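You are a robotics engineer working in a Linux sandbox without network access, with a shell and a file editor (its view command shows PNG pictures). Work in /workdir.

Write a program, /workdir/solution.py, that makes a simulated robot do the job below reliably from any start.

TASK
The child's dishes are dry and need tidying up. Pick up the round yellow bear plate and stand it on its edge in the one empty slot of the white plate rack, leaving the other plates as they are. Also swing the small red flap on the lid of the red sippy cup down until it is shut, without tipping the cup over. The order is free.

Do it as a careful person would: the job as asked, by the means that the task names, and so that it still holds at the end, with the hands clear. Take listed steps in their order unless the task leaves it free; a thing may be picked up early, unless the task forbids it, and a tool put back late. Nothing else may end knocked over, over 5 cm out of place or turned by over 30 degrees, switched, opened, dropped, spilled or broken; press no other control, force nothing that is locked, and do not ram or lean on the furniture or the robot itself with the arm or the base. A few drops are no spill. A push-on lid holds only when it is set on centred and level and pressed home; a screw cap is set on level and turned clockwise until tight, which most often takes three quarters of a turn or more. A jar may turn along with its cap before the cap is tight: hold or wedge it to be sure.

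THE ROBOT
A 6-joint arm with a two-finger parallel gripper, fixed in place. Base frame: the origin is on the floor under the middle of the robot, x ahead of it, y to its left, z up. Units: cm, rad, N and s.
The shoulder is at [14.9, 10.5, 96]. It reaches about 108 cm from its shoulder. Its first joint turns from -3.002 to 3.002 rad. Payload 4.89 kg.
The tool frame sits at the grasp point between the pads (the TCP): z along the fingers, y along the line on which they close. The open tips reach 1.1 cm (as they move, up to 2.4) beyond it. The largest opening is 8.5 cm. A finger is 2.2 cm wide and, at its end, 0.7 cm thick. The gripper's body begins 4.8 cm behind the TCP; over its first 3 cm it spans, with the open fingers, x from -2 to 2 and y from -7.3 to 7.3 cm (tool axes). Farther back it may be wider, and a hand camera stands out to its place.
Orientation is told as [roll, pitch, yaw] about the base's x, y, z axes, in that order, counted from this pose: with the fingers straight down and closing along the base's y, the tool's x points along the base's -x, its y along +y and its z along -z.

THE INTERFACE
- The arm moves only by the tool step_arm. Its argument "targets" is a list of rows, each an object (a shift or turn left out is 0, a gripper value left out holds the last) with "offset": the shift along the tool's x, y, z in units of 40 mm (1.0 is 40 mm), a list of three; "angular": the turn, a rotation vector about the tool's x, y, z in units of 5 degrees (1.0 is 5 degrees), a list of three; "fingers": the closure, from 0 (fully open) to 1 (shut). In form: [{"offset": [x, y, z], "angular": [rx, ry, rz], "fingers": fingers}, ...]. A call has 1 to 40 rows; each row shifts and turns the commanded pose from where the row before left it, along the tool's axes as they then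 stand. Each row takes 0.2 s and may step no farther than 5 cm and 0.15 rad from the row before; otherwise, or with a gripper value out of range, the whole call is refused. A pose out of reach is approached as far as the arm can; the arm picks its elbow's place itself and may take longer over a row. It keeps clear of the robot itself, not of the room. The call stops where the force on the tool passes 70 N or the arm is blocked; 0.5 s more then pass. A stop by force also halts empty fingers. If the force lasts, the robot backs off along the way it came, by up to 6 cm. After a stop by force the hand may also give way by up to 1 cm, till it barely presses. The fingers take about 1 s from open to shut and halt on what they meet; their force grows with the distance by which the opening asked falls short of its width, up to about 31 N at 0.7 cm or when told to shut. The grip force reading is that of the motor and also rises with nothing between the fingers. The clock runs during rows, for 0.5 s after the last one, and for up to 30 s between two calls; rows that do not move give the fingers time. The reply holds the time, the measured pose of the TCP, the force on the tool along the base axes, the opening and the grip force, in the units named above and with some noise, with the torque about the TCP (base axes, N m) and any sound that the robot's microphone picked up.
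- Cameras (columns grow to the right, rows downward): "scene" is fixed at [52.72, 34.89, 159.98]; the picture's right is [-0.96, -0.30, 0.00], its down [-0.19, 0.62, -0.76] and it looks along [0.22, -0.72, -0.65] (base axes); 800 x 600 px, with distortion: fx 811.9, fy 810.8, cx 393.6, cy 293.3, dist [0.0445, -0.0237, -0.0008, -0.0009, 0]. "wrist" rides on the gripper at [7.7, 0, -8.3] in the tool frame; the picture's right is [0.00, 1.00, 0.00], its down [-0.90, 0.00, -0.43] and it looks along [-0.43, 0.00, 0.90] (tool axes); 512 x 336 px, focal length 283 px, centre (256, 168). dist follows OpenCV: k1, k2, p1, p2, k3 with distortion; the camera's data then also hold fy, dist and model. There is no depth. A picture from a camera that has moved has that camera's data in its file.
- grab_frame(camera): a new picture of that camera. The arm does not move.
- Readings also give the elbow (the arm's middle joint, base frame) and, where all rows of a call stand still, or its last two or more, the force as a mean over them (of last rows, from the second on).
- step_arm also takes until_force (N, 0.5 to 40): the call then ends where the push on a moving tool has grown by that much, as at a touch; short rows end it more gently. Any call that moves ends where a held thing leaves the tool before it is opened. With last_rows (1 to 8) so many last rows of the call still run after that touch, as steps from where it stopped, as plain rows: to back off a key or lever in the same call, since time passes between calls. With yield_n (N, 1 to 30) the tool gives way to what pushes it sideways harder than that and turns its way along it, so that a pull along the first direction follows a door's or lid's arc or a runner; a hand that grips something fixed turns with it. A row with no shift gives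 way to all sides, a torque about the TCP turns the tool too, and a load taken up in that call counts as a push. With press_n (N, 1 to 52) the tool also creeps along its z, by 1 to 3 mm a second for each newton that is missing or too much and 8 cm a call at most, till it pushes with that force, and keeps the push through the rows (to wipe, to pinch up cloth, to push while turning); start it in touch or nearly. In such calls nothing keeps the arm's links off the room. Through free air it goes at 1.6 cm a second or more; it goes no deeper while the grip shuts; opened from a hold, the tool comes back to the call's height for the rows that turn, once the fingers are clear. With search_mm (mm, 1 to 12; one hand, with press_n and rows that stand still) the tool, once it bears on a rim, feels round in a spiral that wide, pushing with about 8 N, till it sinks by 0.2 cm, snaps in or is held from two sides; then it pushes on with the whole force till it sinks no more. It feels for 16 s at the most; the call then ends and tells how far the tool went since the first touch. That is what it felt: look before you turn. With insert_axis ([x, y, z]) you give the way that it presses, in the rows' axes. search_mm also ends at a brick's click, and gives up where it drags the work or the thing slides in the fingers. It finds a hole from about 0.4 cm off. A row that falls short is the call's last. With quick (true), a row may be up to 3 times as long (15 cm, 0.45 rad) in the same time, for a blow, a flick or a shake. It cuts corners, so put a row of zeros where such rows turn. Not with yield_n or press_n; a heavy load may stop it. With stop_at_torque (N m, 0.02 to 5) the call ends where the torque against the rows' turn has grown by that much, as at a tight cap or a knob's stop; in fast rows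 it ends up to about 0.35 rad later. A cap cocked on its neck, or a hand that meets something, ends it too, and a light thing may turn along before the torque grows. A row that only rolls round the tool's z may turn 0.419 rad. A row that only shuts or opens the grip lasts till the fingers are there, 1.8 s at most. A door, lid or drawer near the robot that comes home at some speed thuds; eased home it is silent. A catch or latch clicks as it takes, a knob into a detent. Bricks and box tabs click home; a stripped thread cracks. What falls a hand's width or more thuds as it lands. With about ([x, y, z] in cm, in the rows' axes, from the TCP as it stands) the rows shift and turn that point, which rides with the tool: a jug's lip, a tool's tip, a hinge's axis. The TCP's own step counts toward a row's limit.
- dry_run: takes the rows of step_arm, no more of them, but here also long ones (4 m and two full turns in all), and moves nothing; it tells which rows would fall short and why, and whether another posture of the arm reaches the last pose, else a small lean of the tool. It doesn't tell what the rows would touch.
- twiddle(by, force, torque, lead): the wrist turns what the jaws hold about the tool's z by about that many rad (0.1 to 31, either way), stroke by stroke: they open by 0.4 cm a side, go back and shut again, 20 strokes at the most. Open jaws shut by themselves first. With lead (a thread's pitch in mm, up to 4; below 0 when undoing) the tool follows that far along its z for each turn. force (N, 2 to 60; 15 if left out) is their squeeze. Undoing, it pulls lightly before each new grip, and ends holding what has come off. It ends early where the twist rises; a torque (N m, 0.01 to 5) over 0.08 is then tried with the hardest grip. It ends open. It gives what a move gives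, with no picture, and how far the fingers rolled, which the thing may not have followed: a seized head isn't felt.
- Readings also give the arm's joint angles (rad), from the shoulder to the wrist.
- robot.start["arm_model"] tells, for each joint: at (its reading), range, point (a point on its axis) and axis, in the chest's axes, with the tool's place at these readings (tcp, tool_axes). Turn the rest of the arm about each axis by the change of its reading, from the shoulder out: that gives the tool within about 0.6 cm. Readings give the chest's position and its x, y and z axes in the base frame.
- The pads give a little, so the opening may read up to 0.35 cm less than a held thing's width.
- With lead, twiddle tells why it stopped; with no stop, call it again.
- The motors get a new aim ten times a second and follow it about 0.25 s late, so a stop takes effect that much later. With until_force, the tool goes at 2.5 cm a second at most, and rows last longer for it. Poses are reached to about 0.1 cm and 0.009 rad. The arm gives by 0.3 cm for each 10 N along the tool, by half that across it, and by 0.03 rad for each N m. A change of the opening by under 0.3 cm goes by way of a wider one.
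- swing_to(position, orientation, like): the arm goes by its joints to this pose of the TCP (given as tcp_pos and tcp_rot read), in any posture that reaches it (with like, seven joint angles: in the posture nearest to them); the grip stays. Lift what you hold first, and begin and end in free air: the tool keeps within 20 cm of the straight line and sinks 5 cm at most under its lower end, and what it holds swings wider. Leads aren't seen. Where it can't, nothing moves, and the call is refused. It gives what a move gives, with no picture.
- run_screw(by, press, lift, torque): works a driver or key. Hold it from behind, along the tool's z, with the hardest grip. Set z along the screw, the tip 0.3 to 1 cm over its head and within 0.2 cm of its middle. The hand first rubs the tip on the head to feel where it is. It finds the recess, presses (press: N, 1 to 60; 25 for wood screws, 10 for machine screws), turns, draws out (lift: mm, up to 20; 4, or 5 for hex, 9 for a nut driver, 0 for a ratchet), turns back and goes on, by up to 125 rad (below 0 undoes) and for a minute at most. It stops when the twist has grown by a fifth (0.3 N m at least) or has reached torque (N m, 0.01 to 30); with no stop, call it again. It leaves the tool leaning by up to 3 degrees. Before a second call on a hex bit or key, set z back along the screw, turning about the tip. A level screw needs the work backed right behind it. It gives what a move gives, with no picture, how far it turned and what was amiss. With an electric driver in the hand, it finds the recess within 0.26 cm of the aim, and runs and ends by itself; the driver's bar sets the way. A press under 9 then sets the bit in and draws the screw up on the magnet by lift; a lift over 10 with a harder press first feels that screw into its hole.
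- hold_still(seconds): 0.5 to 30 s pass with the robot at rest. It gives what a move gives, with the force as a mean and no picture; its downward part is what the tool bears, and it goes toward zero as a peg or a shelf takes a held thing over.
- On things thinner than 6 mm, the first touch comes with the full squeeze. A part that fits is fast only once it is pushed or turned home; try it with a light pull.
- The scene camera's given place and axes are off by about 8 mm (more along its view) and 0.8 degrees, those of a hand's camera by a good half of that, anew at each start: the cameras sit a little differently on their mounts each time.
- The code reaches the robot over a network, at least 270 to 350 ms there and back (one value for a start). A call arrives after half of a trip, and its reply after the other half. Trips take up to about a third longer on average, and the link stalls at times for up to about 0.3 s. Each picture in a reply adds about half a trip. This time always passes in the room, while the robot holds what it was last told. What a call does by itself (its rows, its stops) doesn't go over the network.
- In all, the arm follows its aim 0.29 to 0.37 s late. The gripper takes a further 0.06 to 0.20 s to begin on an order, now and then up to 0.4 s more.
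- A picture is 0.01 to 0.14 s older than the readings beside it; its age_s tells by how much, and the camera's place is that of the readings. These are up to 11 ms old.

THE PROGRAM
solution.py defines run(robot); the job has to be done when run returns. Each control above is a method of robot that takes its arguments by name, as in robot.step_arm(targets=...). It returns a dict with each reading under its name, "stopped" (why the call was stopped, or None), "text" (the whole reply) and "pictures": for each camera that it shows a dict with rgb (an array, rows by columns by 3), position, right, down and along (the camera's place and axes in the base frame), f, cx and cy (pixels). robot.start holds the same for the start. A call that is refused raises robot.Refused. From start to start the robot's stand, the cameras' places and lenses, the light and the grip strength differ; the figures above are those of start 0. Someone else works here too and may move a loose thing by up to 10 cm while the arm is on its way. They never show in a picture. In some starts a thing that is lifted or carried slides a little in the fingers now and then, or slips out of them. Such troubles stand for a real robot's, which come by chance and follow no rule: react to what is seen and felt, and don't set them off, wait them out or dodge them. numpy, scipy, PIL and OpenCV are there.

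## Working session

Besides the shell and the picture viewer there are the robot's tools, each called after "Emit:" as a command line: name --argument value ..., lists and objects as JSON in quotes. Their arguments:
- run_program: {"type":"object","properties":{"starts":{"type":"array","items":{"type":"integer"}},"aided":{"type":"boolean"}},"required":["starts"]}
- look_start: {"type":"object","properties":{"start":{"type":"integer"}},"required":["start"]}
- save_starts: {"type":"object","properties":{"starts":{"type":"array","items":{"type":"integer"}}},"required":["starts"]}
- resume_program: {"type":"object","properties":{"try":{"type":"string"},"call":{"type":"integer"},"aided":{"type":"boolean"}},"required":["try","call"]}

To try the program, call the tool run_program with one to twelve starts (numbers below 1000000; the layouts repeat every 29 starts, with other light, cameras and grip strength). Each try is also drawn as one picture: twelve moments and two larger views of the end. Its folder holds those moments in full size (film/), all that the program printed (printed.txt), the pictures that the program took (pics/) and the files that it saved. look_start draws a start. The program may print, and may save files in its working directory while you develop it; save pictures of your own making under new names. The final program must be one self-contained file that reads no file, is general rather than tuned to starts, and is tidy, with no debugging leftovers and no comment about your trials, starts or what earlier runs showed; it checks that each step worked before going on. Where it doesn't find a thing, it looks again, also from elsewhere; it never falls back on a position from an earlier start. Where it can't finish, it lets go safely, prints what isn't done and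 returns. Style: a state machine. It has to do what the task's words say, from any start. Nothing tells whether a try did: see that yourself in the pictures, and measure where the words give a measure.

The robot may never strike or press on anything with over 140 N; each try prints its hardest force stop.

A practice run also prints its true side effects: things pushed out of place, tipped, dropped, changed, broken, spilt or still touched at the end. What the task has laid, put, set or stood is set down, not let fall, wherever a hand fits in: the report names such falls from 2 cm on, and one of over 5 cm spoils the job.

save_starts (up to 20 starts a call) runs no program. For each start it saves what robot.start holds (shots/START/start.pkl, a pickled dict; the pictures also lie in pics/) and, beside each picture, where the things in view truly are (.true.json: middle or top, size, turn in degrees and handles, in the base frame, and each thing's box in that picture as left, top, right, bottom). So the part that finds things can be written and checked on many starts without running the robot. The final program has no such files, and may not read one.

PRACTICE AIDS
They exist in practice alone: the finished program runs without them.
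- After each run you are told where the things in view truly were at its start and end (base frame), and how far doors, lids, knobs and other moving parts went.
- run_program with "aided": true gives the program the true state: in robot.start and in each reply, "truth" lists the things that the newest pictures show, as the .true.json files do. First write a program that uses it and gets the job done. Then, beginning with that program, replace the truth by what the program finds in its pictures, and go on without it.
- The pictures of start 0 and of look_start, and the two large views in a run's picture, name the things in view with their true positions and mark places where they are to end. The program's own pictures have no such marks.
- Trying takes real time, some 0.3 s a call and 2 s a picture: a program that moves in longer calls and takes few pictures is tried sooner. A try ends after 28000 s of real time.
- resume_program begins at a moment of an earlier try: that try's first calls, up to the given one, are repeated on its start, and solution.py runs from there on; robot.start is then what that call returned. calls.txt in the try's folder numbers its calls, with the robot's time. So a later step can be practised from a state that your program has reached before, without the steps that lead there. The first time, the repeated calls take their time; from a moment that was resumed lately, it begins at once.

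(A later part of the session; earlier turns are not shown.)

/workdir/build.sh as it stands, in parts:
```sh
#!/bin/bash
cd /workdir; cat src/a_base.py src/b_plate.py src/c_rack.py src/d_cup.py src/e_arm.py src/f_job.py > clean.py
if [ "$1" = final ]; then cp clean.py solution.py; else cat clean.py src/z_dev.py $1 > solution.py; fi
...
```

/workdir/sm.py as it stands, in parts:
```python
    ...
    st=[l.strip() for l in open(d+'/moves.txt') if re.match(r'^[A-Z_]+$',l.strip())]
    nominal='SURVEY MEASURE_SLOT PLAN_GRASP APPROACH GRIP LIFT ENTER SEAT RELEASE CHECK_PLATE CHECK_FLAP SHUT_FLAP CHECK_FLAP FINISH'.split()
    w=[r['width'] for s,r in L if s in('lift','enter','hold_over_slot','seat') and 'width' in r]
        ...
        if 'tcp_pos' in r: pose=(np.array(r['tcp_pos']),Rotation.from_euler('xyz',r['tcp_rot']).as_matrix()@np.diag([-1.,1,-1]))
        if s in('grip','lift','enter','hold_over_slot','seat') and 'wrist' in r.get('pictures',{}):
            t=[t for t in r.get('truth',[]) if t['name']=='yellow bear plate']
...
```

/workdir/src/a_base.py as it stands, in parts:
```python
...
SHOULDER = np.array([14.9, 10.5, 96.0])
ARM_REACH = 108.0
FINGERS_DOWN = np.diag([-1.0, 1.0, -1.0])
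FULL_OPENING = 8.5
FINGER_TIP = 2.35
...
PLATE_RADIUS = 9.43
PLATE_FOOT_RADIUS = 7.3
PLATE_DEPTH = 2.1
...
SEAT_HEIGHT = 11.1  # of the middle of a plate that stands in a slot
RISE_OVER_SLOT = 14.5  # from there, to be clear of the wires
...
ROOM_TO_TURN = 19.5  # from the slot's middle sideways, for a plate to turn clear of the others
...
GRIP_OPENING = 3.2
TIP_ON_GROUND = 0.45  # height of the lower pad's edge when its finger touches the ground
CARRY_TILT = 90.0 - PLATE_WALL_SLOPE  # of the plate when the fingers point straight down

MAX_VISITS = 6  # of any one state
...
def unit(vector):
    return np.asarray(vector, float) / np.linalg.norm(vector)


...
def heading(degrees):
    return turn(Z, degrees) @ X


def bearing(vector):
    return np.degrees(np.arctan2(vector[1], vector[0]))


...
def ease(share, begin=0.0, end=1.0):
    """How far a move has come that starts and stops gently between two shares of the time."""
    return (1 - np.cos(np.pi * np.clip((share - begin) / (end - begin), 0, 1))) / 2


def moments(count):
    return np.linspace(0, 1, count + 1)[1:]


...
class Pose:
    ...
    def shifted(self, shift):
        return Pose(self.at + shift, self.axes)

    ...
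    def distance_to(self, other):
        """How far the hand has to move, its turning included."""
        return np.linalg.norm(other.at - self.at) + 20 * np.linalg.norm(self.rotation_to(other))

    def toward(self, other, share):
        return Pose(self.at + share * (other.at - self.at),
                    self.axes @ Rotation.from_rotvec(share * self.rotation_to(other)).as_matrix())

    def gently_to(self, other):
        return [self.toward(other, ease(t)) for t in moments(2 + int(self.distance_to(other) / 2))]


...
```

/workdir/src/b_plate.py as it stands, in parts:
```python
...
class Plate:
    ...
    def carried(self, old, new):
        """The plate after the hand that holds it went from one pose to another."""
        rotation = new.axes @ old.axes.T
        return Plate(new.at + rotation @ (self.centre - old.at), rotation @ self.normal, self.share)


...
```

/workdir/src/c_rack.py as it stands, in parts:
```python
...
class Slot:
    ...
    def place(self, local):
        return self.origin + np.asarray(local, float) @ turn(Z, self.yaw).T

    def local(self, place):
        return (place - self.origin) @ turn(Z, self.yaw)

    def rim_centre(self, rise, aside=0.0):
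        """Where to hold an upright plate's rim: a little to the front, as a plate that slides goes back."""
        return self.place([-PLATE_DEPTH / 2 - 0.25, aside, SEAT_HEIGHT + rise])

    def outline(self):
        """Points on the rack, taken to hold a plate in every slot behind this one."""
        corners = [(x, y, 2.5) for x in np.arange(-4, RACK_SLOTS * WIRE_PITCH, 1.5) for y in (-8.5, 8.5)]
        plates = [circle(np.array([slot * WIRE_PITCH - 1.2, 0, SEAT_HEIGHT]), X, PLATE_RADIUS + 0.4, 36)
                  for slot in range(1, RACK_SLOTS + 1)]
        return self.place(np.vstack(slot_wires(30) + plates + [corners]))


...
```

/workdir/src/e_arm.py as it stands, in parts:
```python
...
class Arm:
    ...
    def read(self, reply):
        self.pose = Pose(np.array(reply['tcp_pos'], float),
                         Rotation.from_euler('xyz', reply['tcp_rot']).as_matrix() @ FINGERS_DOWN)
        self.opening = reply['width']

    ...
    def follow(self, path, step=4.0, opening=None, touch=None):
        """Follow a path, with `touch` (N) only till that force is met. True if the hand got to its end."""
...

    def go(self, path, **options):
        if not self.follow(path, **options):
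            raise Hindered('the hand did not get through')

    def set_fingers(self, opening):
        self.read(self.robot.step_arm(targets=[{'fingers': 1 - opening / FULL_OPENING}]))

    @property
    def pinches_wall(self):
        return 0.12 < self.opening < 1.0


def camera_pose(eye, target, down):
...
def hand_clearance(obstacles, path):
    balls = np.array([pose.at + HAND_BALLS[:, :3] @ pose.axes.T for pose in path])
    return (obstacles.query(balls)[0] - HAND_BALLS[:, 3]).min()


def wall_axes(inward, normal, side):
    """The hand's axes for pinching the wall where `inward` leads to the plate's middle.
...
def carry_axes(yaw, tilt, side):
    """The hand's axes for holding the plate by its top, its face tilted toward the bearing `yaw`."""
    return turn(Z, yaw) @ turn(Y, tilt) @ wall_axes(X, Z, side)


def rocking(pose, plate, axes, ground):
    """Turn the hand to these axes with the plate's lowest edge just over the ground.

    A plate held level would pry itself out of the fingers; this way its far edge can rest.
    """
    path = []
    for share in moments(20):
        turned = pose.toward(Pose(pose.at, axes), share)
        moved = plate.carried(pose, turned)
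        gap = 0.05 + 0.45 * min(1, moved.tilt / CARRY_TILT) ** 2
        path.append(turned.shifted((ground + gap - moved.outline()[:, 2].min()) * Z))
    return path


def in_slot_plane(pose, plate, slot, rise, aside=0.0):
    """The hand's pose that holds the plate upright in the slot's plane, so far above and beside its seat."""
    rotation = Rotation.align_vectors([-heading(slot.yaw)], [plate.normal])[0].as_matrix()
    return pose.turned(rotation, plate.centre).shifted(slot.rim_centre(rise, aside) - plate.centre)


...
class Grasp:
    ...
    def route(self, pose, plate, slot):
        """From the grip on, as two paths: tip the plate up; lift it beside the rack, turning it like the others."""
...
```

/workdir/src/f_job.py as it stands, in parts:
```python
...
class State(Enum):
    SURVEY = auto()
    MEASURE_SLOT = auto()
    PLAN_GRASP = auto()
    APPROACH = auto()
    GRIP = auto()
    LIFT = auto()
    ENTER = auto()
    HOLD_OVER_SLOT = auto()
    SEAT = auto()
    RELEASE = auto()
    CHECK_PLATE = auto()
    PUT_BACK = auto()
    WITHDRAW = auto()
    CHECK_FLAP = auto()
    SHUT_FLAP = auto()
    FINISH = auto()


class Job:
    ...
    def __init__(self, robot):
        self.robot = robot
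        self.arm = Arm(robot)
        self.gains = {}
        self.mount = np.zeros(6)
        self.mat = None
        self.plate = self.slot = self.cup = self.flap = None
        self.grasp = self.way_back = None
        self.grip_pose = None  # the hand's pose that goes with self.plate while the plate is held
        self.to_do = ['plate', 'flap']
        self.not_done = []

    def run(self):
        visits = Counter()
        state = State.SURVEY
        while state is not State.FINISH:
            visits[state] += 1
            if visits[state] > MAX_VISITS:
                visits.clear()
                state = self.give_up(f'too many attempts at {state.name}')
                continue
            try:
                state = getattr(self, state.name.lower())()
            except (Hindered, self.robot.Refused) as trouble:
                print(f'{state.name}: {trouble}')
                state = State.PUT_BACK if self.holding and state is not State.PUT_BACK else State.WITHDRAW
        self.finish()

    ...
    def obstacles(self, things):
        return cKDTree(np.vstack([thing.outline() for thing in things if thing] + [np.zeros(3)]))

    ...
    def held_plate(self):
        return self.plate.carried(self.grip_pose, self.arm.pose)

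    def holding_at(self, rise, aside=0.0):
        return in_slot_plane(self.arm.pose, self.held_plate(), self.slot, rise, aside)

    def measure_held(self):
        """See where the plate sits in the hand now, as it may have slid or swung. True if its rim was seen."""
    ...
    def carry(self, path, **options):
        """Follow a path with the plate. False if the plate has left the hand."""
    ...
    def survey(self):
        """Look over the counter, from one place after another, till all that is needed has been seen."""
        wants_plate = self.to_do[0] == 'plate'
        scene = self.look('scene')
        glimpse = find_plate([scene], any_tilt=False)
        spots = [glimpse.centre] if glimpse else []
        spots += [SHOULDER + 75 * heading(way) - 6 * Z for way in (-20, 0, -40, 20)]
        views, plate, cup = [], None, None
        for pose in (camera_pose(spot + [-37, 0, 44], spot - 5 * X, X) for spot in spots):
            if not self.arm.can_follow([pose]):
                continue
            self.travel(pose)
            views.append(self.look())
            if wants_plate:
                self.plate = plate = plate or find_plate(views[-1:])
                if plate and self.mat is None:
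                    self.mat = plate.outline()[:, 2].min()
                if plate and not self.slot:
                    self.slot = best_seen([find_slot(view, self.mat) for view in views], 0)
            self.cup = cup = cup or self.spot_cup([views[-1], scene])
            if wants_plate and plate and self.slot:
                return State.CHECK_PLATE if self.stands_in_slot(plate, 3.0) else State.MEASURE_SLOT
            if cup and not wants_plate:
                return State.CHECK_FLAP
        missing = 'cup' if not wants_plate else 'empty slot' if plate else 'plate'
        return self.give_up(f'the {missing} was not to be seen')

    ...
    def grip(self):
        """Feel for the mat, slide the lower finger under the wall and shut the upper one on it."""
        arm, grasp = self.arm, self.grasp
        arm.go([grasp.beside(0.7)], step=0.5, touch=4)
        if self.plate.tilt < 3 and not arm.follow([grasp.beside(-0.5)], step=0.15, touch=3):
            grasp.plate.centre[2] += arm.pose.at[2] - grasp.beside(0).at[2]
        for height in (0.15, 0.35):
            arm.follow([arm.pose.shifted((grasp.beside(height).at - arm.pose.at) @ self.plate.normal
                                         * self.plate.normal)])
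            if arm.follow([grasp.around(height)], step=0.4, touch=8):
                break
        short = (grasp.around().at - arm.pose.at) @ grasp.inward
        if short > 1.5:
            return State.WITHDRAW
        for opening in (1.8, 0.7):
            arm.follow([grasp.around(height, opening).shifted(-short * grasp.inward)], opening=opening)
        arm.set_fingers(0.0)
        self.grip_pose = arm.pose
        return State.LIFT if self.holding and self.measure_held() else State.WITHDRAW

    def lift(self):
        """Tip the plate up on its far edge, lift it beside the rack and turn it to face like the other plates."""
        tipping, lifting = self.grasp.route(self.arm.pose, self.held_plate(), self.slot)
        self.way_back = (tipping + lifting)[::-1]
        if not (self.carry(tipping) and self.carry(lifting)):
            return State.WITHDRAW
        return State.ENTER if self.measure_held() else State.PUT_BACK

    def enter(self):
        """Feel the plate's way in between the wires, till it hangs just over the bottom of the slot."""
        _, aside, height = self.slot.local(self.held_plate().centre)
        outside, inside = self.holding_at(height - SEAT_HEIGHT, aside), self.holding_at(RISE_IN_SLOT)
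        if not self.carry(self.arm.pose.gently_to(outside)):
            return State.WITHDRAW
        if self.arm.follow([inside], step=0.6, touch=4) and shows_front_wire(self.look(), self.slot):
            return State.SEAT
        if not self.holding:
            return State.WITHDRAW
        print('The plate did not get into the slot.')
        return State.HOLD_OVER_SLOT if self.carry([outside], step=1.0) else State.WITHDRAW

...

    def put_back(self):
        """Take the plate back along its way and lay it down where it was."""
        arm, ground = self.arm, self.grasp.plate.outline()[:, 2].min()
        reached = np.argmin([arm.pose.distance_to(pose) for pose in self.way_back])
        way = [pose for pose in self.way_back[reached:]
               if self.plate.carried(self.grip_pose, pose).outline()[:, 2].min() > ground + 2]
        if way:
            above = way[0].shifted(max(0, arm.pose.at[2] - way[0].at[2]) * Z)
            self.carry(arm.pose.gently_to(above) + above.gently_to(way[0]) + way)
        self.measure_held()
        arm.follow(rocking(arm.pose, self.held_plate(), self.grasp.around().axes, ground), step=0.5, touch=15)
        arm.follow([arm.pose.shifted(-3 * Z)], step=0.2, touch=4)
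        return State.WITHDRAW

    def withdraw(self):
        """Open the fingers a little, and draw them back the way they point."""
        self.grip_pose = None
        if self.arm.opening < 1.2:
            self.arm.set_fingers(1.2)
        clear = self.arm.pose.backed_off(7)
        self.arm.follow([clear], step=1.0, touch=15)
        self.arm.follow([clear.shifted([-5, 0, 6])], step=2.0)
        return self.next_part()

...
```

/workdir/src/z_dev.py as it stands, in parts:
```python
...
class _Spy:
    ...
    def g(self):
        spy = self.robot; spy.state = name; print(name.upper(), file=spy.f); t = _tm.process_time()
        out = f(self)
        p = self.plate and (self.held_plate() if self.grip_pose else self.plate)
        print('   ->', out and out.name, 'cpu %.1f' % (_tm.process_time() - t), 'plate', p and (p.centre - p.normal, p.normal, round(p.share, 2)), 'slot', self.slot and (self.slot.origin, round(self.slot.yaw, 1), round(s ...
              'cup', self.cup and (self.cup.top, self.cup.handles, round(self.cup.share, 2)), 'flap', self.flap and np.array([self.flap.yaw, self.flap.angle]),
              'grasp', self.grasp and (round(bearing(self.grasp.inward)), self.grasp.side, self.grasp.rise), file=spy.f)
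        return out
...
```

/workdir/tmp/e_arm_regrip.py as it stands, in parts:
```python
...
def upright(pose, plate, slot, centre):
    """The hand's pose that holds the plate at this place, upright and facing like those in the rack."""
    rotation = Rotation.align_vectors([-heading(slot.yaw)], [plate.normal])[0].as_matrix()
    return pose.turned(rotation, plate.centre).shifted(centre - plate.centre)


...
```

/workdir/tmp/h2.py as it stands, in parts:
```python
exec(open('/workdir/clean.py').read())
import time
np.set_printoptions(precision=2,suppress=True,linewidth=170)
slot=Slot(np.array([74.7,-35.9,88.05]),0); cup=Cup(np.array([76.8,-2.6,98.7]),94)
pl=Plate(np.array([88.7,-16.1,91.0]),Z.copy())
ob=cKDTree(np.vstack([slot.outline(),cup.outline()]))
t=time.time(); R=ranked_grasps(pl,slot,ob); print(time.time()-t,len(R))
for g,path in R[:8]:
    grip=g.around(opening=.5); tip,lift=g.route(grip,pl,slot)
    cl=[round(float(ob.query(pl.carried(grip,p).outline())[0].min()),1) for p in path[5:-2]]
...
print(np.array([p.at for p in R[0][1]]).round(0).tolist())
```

Emit:
run_program --starts '[47,31]' --aided true

```text
start 47: the program ran to its end; ended at 198 s after 115 calls; force stops 0; side effects: none; picture: runs/020_start47/film.png
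truly, at the start (base frame, cm): yellow bear plate middle [89.0, -16.0, 89.9], turned -90.0 degrees; front plate rack slot top [74.7, -35.9, 89.7], turned -90.0 degrees; sippy cup flap middle [76.6, -2.6, 100.1], turned to 110.0 degrees (shut 0.0, open 120.0)
truly, at the end (base frame, cm): yellow bear plate middle [89.2, -16.1, 89.9], turned -96.0 degrees; front plate rack slot top [74.7, -35.9, 89.7], turned -90.0 degrees; sippy cup flap middle [76.6, -2.6, 100.1], turned to 110.1 degrees (shut 0.0, open 120.0); drying rack rod middle [82.3, -15.3, 88.4], turned to -0.0 degrees (shut -60.0, open 75.0); drying rack rod middle [82.3, -13.4, 88.4], turned to -0.0 degrees (shut -60.0, open 75.0); drying rack rod middle [82.3, -17.2, 88.4], turned to 0.0 degrees (shut -60.0, open 75.0); roll-up drying rack middle [82.3, -11.6, 88.4], turned -90.0 degrees; drying rack rod middle [82.3, -19.0, 88.4], turned to -0.0 degrees (shut -60.0, open 75.0); drying rack rod middle [82.3, -9.7, 88.4], turned to 0.0 degrees (shut -60.0, open 75.0); drying rack rod middle [82.3, -20.9, 88.4], turned to 0.0 degrees (shut -60.0, open 75.0); drying rack rod middle [82.3, -7.9, 88.4], turned to -0.0 degrees (shut -60.0, open 75.0); drying rack rod middle [82.3, -22.7, 88.4], turned to 0.0 degrees (shut -60.0, open 75.0); drying rack rod middle [82.3, -6.0, 88.4], turned to -0.0 degrees (shut -60.0, open 75.0); drying rack rod middle [82.3, -24.6, 88.4], turned to -0.0 degrees (shut -60.0, open 75.0); red sippy cup middle [76.8, -2.6, 93.2], turned -86.0 degrees; drying rack rod middle [82.3, -4.2, 88.4], turned to 0.0 degrees (shut -60.0, open 75.0)
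truly, parts that move: sippy cup flap turns from 0 (shut) to 120 (open) degrees: 110 at the start, 110 to 110.1 on the way, 110.1 at the end; drying rack rod turns from -60 (shut) to 75 (open) degrees: -0 at the start, -0 to -0 on the way, 0 at the end; drying rack rod turns from -60 (shut) to 75 (open) degrees: 0 at the start, 0 to 0 on the way, -0 at the end; drying rack rod turns from -60 (shut) to 75 (open) degrees: 0 at the start, 0 to 0 on the way, -0 at the end; drying rack rod turns from -60 (shut) to 75 (open) degrees: -0 at the start, -0 to -0 on the way, -0 at the end; drying rack rod turns from -60 (shut) to 75 (open) degrees: -0 at the start, -0.1 to -0 on the way, 0 at the end; drying rack rod turns from -60 (shut) to 75 (open) degrees: 0 at the start, 0 to 0.1 on the way, 0 at the end; drying rack rod turns from -60 (shut) to 75 (open) degrees: 0 at the start, 0 to 0 on the way, 0 at the end

start 31: the program ran to its end; ended at 194 s after 115 calls; force stops 0; side effects: none; picture: runs/020_start31/film.png
truly, at the start (base frame, cm): yellow bear plate middle [84.0, -11.0, 89.9], turned -90.0 degrees; front plate rack slot top [69.7, -30.9, 89.7], turned -90.0 degrees; sippy cup flap middle [71.6, 2.4, 100.1], turned to 110.0 degrees (shut 0.0, open 120.0); sippy cup lid middle [71.8, 2.4, 95.1], turned -86.0 degrees; red sippy cup middle [71.8, 2.4, 93.2], turned -86.0 degrees; drying rack rod middle [77.3, 2.7, 88.4], turned to -0.0 degrees (shut -60.0, open 75.0); drying rack rod middle [77.3, 0.8, 88.4], turned to 0.0 degrees (shut -60.0, open 75.0); drying rack rod middle [77.3, 4.6, 88.4], turned to 0.0 degrees (shut -60.0, open 75.0); drying rack rod middle [77.3, -1.0, 88.4], turned to -0.0 degrees (shut -60.0, open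 75.0); drying rack rod middle [77.3, 6.4, 88.4], turned to 0.0 degrees (shut -60.0, open 75.0); drying rack rod middle [77.3, -2.9, 88.4], turned to 0.0 degrees (shut -60.0, open 75.0); drying rack rod middle [77.3, 8.3, 88.4], turned to -0.0 degrees (shut -60.0, open 75.0); drying rack rod middle [77.3, -4.7, 88.4], turned to 0.0 degrees (shut -60.0, open 75.0); drying rack rod middle [77.3, 10.1, 88.4], turned to 0.0 degrees (shut -60.0, open 75.0); roll-up drying rack middle [77.3, -6.6, 88.4], turned -90.0 degrees; drying rack rod middle [77.3, -8.4, 88.4], turned to -0.0 degrees (shut -60.0, open 75.0)
truly, at the end (base frame, cm): yellow bear plate middle [84.2, -11.1, 89.9], turned -96.0 degrees; sippy cup flap middle [71.6, 2.4, 100.1], turned to 110.1 degrees (shut 0.0, open 120.0); drying rack rod middle [77.3, -10.3, 88.4], turned to 0.0 degrees (shut -60.0, open 75.0); drying rack rod middle [77.3, -8.4, 88.4], turned to -0.0 degrees (shut -60.0, open 75.0); drying rack rod middle [77.3, -12.2, 88.4], turned to -0.0 degrees (shut -60.0, open 75.0); roll-up drying rack middle [77.3, -6.6, 88.4], turned -90.0 degrees; drying rack rod middle [77.3, -14.0, 88.4], turned to 0.0 degrees (shut -60.0, open 75.0); drying rack rod middle [77.3, -4.7, 88.4], turned to 0.0 degrees (shut -60.0, open 75.0); drying rack rod middle [77.3, -15.9, 88.4], turned to -0.0 degrees (shut -60.0, open 75.0); drying rack rod middle [77.3, -2.9, 88.4], turned to -0.0 degrees (shut -60.0, open 75.0); drying rack rod middle [77.3, -17.7, 88.4], turned to 0.0 degrees (shut -60.0, open 75.0); drying rack rod middle [77.3, -1.0, 88.4], turned to -0.0 degrees (shut -60.0, open 75.0); drying rack rod middle [77.3, -19.6, 88.4], turned to -0.0 degrees (shut -60.0, open 75.0); red sippy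 cup middle [71.8, 2.4, 93.2], turned -86.0 degrees; drying rack rod middle [77.3, 0.8, 88.4], turned to 0.0 degrees (shut -60.0, open 75.0); sippy cup lid middle [71.8, 2.4, 95.1], turned -86.0 degrees
truly, parts that move: sippy cup flap turns from 0 (shut) to 120 (open) degrees: 110 at the start, 110 to 110.1 on the way, 110.1 at the end; drying rack rod turns from -60 (shut) to 75 (open) degrees: -0 at the start, -0 to -0 on the way, -0 at the end; drying rack rod turns from -60 (shut) to 75 (open) degrees: 0 at the start, 0 to 0.3 on the way, 0 at the end; drying rack rod turns from -60 (shut) to 75 (open) degrees: 0 at the start, 0 to 0 on the way, 0 at the end; drying rack rod turns from -60 (shut) to 75 (open) degrees: -0 at the start, -0.6 to -0 on the way, -0 at the end; drying rack rod turns from -60 (shut) to 75 (open) degrees: 0 at the start, 0 to 0 on the way, 0 at the end; drying rack rod turns from -60 (shut) to 75 (open) degrees: 0 at the start, 0 to 0.3 on the way, -0 at the end; drying rack rod turns from -60 (shut) to 75 (open) degrees: -0 at the start, -0 to -0 on the way, -0 at the end
```

```bash
cd /workdir; grep -h REL runs/020_*/moves.txt
```

```text
REL 0.15 0 0.7 [ 0.23 -5.41  8.2 ] 2 z 91.41 moved [ 1.1 -0.3  0.2] [2.0, -0.6, 2.6] [3.5, 0.8, 5.4] 0.41
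REL 0.0 0 0.7 [ 0.09 -5.44  7.87] 1 z 91.15 moved [ 0.8 -0.3  0.1] [0.3, 0.1, 1.8] [3.4, 0.8, 1.5] 0.38
REL -0.15 0 0.7 [ 0.04 -5.44  7.83] 0 z 91.05 moved [ 0.7 -0.1  0. ] [0.3, 2.1, 3.6] [0.7, 0.6, 4.2] 0.39
REL -0.3 0 0.7 [-0.07 -5.35  7.76] 0 z 91.05 moved [ 0.6 -0.1  0. ] [-2.1, 0.6, 7.1] [0.0, 0.6, 8.3] 0.41
REL 0.15 0.6 0.8 [-0.03 -5.4   7.95] 0 z 91.2 moved [ 0.9 -0.1  0. ] [-0.4, -0.8, -0.2] [0.9, -0.3, 1.8] 0.4
REL 0.0 0.5 0.8 [-0.16 -5.38  7.92] 0 z 91.17 moved [0.8 0.  0. ] [0.6, 0.1, 1.6] [1.2, -0.2, 0.1] 0.4
REL 0.15 0 0.7 [ 0.01 -5.46  8.  ] 0 z 91.19 moved [ 0.9 -0.2  0. ] [-1.0, -1.2, 0.4] [0.1, -0.4, -1.2] 0.44
REL -0.15 0 0.7 [-0.   -5.39  7.77] 0 z 91.08 moved [ 0.7 -0.1  0. ] [0.7, -0.1, 3.9] [-0.2, -0.1, 4.6] 0.4
REL 0.15 0 0.7 [ 0.29 -5.55  7.99] 1 z 91.34 moved [ 0.9 -0.3  0.2] [-0.3, -0.5, -0.4] [2.9, 0.3, 1.9] 0.43
REL 0.0 0 0.7 [ 0.16 -5.4   7.99] 0 z 91.2 moved [ 0.9 -0.2  0. ] [2.8, -1.4, 3.6] [4.3, 0.3, 3.2] 0.36
REL -0.15 0 0.7 [ 0.11 -5.39  7.86] 0 z 91.09 moved [ 0.8 -0.2  0. ] [2.5, -0.5, 5.5] [5.7, -0.9, 6.2] 0.4
REL -0.3 0 0.7 [ 0.07 -5.4   7.81] 0 z 91.05 moved [ 0.7 -0.1  0. ] [0.2, 0.9, 8.2] [2.3, 0.7, 9.4] 0.41
REL 0.15 0.6 0.8 [-0.03 -5.45  7.93] 0 z 91.19 moved [ 0.9 -0.1  0. ] [0.5, -0.9, 0.6] [0.0, -0.1, -0.2] 0.37
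REL 0.0 0.5 0.8 [-0.05 -5.45  7.85] 0 z 91.1 moved [0.8 0.  0. ] [0.9, 0.3, 1.7] [-1.1, 1.1, 0.1] 0.42
REL 0.15 0 0.7 [-0.02 -5.44  8.08] 0 z 91.3 moved [ 0.9 -0.1  0. ] [0.0, -0.4, -0.5] [2.2, -0.7, 3.6] 0.41
REL -0.15 0 0.7 [-0.01 -5.42  7.82] 0 z 91.07 moved [ 0.8 -0.1  0. ] [3.7, -2.1, 3.5] [3.8, -0.9, 6.6] 0.4
```

```bash
cd /workdir; python - <<'E'
s=open('src/e_arm.py').read()
i=s.index('def rocking(')
s=s[:i]+'''def placing(pose, plate, target):
    """The hand's pose that takes the plate, as it is held at `pose`, to the target."""
    rotation = Rotation.align_vectors([target.normal], [plate.normal])[0].as_matrix()
    return pose.turned(rotation, plate.centre).shifted(target.centre - plate.centre)


def rocking(pose, plate, goal, ground):
    """Go toward the goal at the height that keeps the plate's lowest edge just over the ground.

    A plate held level would pry itself out of the fingers; this way its far edge can rest.
    """
    path = []
    for share in moments(20):
        turned = pose.toward(goal, share)
        moved = plate.carried(pose, turned)
        gap = 0.05 + 0.45 * min(1, moved.tilt / CARRY_TILT) ** 2
        path.append(turned.shifted((ground + gap - moved.bottom) * Z))
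    return path


@dataclass
class Grasp:
    """A way to take the plate by its wall and bring it upright to the rack."""
    plate: Plate
    inward: np.ndarray
    side: int
    rise: float  # how far above its seat the plate is turned

    def pose(self, radius, height, opening=GRIP_OPENING):
        """The hand with its lower pad's edge at this radius and this height over the plate's underside."""
        axes = wall_axes(self.inward, self.plate.normal, self.side)
        edge = self.plate.centre - radius * self.inward + (height - PLATE_DEPTH) * self.plate.normal
        return Pose(edge - FINGER_TIP * axes[:, 2] - self.side * opening / 2 * axes[:, 1], axes)

    def beside(self, height):
        return self.pose(PLATE_RADIUS + 1.8, TIP_ON_GROUND + height)

    def around(self, height=0.15, opening=GRIP_OPENING):
        return self.pose(PLATE_FOOT_RADIUS - 0.4, TIP_ON_GROUND + height, opening)

    def hover(self):
        return self.beside(15.0).shifted(-5 * self.inward)

    def tipping(self, pose, plate):
        """From the grip on: tip the plate up on its far edge, drawing it in if it lies far out."""
        axes = carry_axes(bearing(self.inward), max(CARRY_TILT, self.plate.tilt), self.side)
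        outward = (pose.at - SHOULDER) * [1, 1, 0]
        draw = max(0, np.linalg.norm(outward) - REACH_POINTING_DOWN) * unit(outward)
        return rocking(pose, plate, Pose(pose.at - draw, axes), plate.bottom)

    def lifting(self, pose, plate, slot):
        """From there: lift it beside the rack, turning it to face the way the other plates do."""
        final_yaw, tilt = slot.yaw - 180 * self.side, max(CARRY_TILT, self.plate.tilt)
        yaw = final_yaw + self.side * ((self.side * (bearing(self.inward) - final_yaw) + 90) % 360 - 90)
        step_up = max(0, slot.origin[2] - plate.bottom) * Z
        path = pose.gently_to(pose.shifted(step_up)) if step_up[2] > 1 else []
        start, in_hand = plate.centre + step_up, (plate.centre - pose.at) @ pose.axes
        way = slot.upright_plate(self.rise, np.sign(slot.local(start)[1]) * ROOM_TO_TURN).centre - start
        for t in moments(40):
            over, up, turned = ease(t, 0.1, 0.5), ease(t, 0, 0.4), ease(t, 0.15, 1)
            axes = carry_axes(yaw + turned * (final_yaw - yaw), tilt + turned * (90 - tilt), self.side)
            path.append(Pose(start + way * [over, over, up] - axes @ in_hand, axes))
        return path


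def ranked_grasps(plate, slot, obstacles):
    """The grasps that keep clear of the obstacles, best first, each with the main poses of its way."""
    lies_near = np.linalg.norm(np.abs(slot.local(plate.centre)) - [0, ROOM_TO_TURN, PLATE_DEPTH]) < 22
    rises = (6, 10, RISE_OVER_SLOT) if lies_near else (RISE_OVER_SLOT, RISE_OVER_SLOT + 5)
    ranked = []
    for yaw, side, rise in product(range(-78, 79, 6), (1, -1), rises):
        grasp = Grasp(plate, unit(np.cross(heading(yaw + 90), plate.normal) + 1e-6 * heading(yaw)), side, rise)
        if grasp.inward[2] > 0.05:
            continue
        coming = [grasp.hover(), grasp.beside(8), grasp.beside(3), grasp.beside(0), grasp.around()]
        grip = grasp.around(opening=0.5)
        tipping = grasp.tipping(grip, plate)
        going = tipping[7::4] + grasp.lifting(tipping[-1], plate.carried(grip, tipping[-1]), slot)[::-2][::-1]
        held = [plate.carried(grip, pose) for pose in going]
        clearance = min(hand_clearance(obstacles, coming + going),
                        obstacles.query([moved.outline() for moved in held])[0].min())
        merit = min(clearance, 1.5) - 0.012 * abs(bearing(grip.axes[:, 2])) - 6 * grasp.inward[2] - 0.1 * rise
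        if clearance > 0.3:
            seating = [placing(going[-1], held[-1], slot.upright_plate(height)) for height in (RISE_OVER_SLOT, 0)]
            ranked.append((merit, grasp, coming + going + seating))
    ranked.sort(key=lambda entry: -entry[0])
    return [entry[1:] for entry in ranked]
'''
open('src/e_arm.py','w').write(s)

s=open('src/c_rack.py').read()
s=s.replace('''    def rim_centre(self, rise, aside=0.0):
        """Where to hold an upright plate's rim: a little to the front, as a plate that slides goes back."""
        return self.place([-PLATE_DEPTH / 2 - 0.25, aside, SEAT_HEIGHT + rise])
''','''    def upright_plate(self, rise, aside=0.0):
        """A plate in the slot's plane, so far above and beside its seat, with more room behind it than before."""
        return Plate(self.place([-PLATE_DEPTH / 2 - 0.2, aside, SEAT_HEIGHT + rise]), -heading(self.yaw))
''')
open('src/c_rack.py','w').write(s)

s=open('src/b_plate.py').read()
s=s.replace('''    def outline(self):''','''    @property
    def bottom(self):
        return self.outline()[:, 2].min()

    def outline(self):''')
open('src/b_plate.py','w').write(s)

s=open('src/a_base.py').read()
s=s.replace("ARM_REACH = 108.0\n","ARM_REACH = 108.0\nREACH_POINTING_DOWN = 72.0\n")
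s=s.replace("CARRY_TILT =","MAX_SLIDE = 0.45  # in the fingers, beyond which a plate is taken anew while its edge is still down\nCARRY_TILT =")
open('src/a_base.py','w').write(s)

s=open('src/f_job.py').read()
s=s.replace("    LIFT = auto()\n","    TIP_UP = auto()\n    LIFT = auto()\n")
s=s.replace("return in_slot_plane(self.arm.pose, self.held_plate(), self.slot, rise, aside)","return placing(self.arm.pose, self.held_plate(), self.slot.upright_plate(rise, aside))")
s=s.replace("self.mat = plate.outline()[:, 2].min()","self.mat = plate.bottom")
s=s.replace('''        for opening in (1.8, 0.7):
            arm.follow([grasp.around(height, opening).shifted(-short * grasp.inward)], opening=opening)
''','''        for sink, opening in ((0.15, 1.8), (0.25, 0.7)):
            arm.follow([grasp.around(height - sink, opening).shifted(-short * grasp.inward)], opening=opening)
''')
s=s.replace("return State.LIFT if self.holding and self.measure_held() else State.WITHDRAW","return State.TIP_UP if self.holding and self.measure_held() else State.WITHDRAW")
i=s.index('    def lift(self):'); j=s.index('    def enter(self):')
s=s[:i]+'''    def tip_up(self):
        """Tip the plate up on its far edge, and see that it stays deep in the fingers."""
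        self.way_back = []
        if not self.carry(self.grasp.tipping(self.arm.pose, self.held_plate())):
            return State.WITHDRAW
        expected = self.held_plate()
        if not self.measure_held():
            return State.PUT_BACK
        slide = (self.plate.centre - expected.centre) @ self.arm.pose.axes[:, 2]
        if slide > MAX_SLIDE and self.visits[State.TIP_UP] < MAX_VISITS / 2:
            print('The plate has slid in the fingers and is taken anew.')
            return State.PUT_BACK
        return State.LIFT

    def lift(self):
        """Lift the plate beside the rack and turn it upright."""
        path = self.grasp.lifting(self.arm.pose, self.held_plate(), self.slot)
        self.way_back = path[::-1]
        if not self.carry(path):
            return State.WITHDRAW
        return State.ENTER if self.measure_held() else State.PUT_BACK

'''+s[j:]
i=s.index('    def put_back(self):'); j=s.index('    def withdraw(self):')
s=s[:i]+'''    def put_back(self):
        """Take the plate back along its way and lay it down where it was."""
        arm, lying = self.arm, self.grasp.plate
        reached = np.argmin([arm.pose.distance_to(pose) for pose in self.way_back] or [0])
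        way = [pose for pose in self.way_back[reached:]
               if self.plate.carried(self.grip_pose, pose).bottom > lying.bottom + 1]
        if way:
            above = way[0].shifted(max(0, arm.pose.at[2] - way[0].at[2]) * Z)
            self.carry(arm.pose.gently_to(above) + above.gently_to(way[0]) + way)
        if self.holding:
            self.measure_held()
            held = self.held_plate()
            arm.follow(rocking(arm.pose, held, placing(arm.pose, held, lying), lying.bottom), step=0.5, touch=10)
            arm.follow([arm.pose.shifted(-3 * Z)], step=0.2, touch=4)
        return State.WITHDRAW

'''+s[j:]
s=s.replace("        self.not_done = []\n","        self.not_done = []\n        self.visits = Counter()\n")
s=s.replace("        visits = Counter()\n        state","        state").replace("            visits[state] += 1\n            if visits[state] > MAX_VISITS:\n                visits.clear()","            self.visits[state] += 1\n            if self.visits[state] > MAX_VISITS:\n                self.visits.clear()")
open('src/f_job.py','w').write(s)

s=open('sm.py').read()
s=s.replace("GRIP LIFT ENTER","GRIP TIP_UP LIFT ENTER").replace("'grip','lift'","'grip','tip_up','lift'")
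open('sm.py','w').write(s)
s=open('tmp/h2.py').read()
s=s.replace("tip,lift=g.route(grip,pl,slot)","tip=g.tipping(grip,pl); lift=g.lifting(tip[-1],pl.carried(grip,tip[-1]),slot)")
open('tmp/h2.py','w').write(s)
E
./build.sh;  python tmp/h2.py | head -3 | cut -c1-200
```

```text
1.7870643138885498 18
-6 1 6 hand 2.0 rim [2.2, 1.8, 1.6, 1.9, 1.8, 1.6, 1.3, 1.2, 1.2, 1.5, 2.2, 4.0, 5.4, 6.2, 6.7, 6.3, 5.2, 3.8, 2.5, 2.1, 2.8, 3.5, 3.2, 3.1] len 20.1 31
0 1 6 hand 2.2 rim [2.0, 1.4, 1.2, 1.4, 1.2, 1.0, 0.9, 1.4, 0.8, 1.3, 1.7, 3.7, 5.1, 5.9, 6.9, 6.5, 5.4, 4.1, 2.6, 2.1, 2.8, 3.5, 3.2, 3.1] len 20.6 31
```

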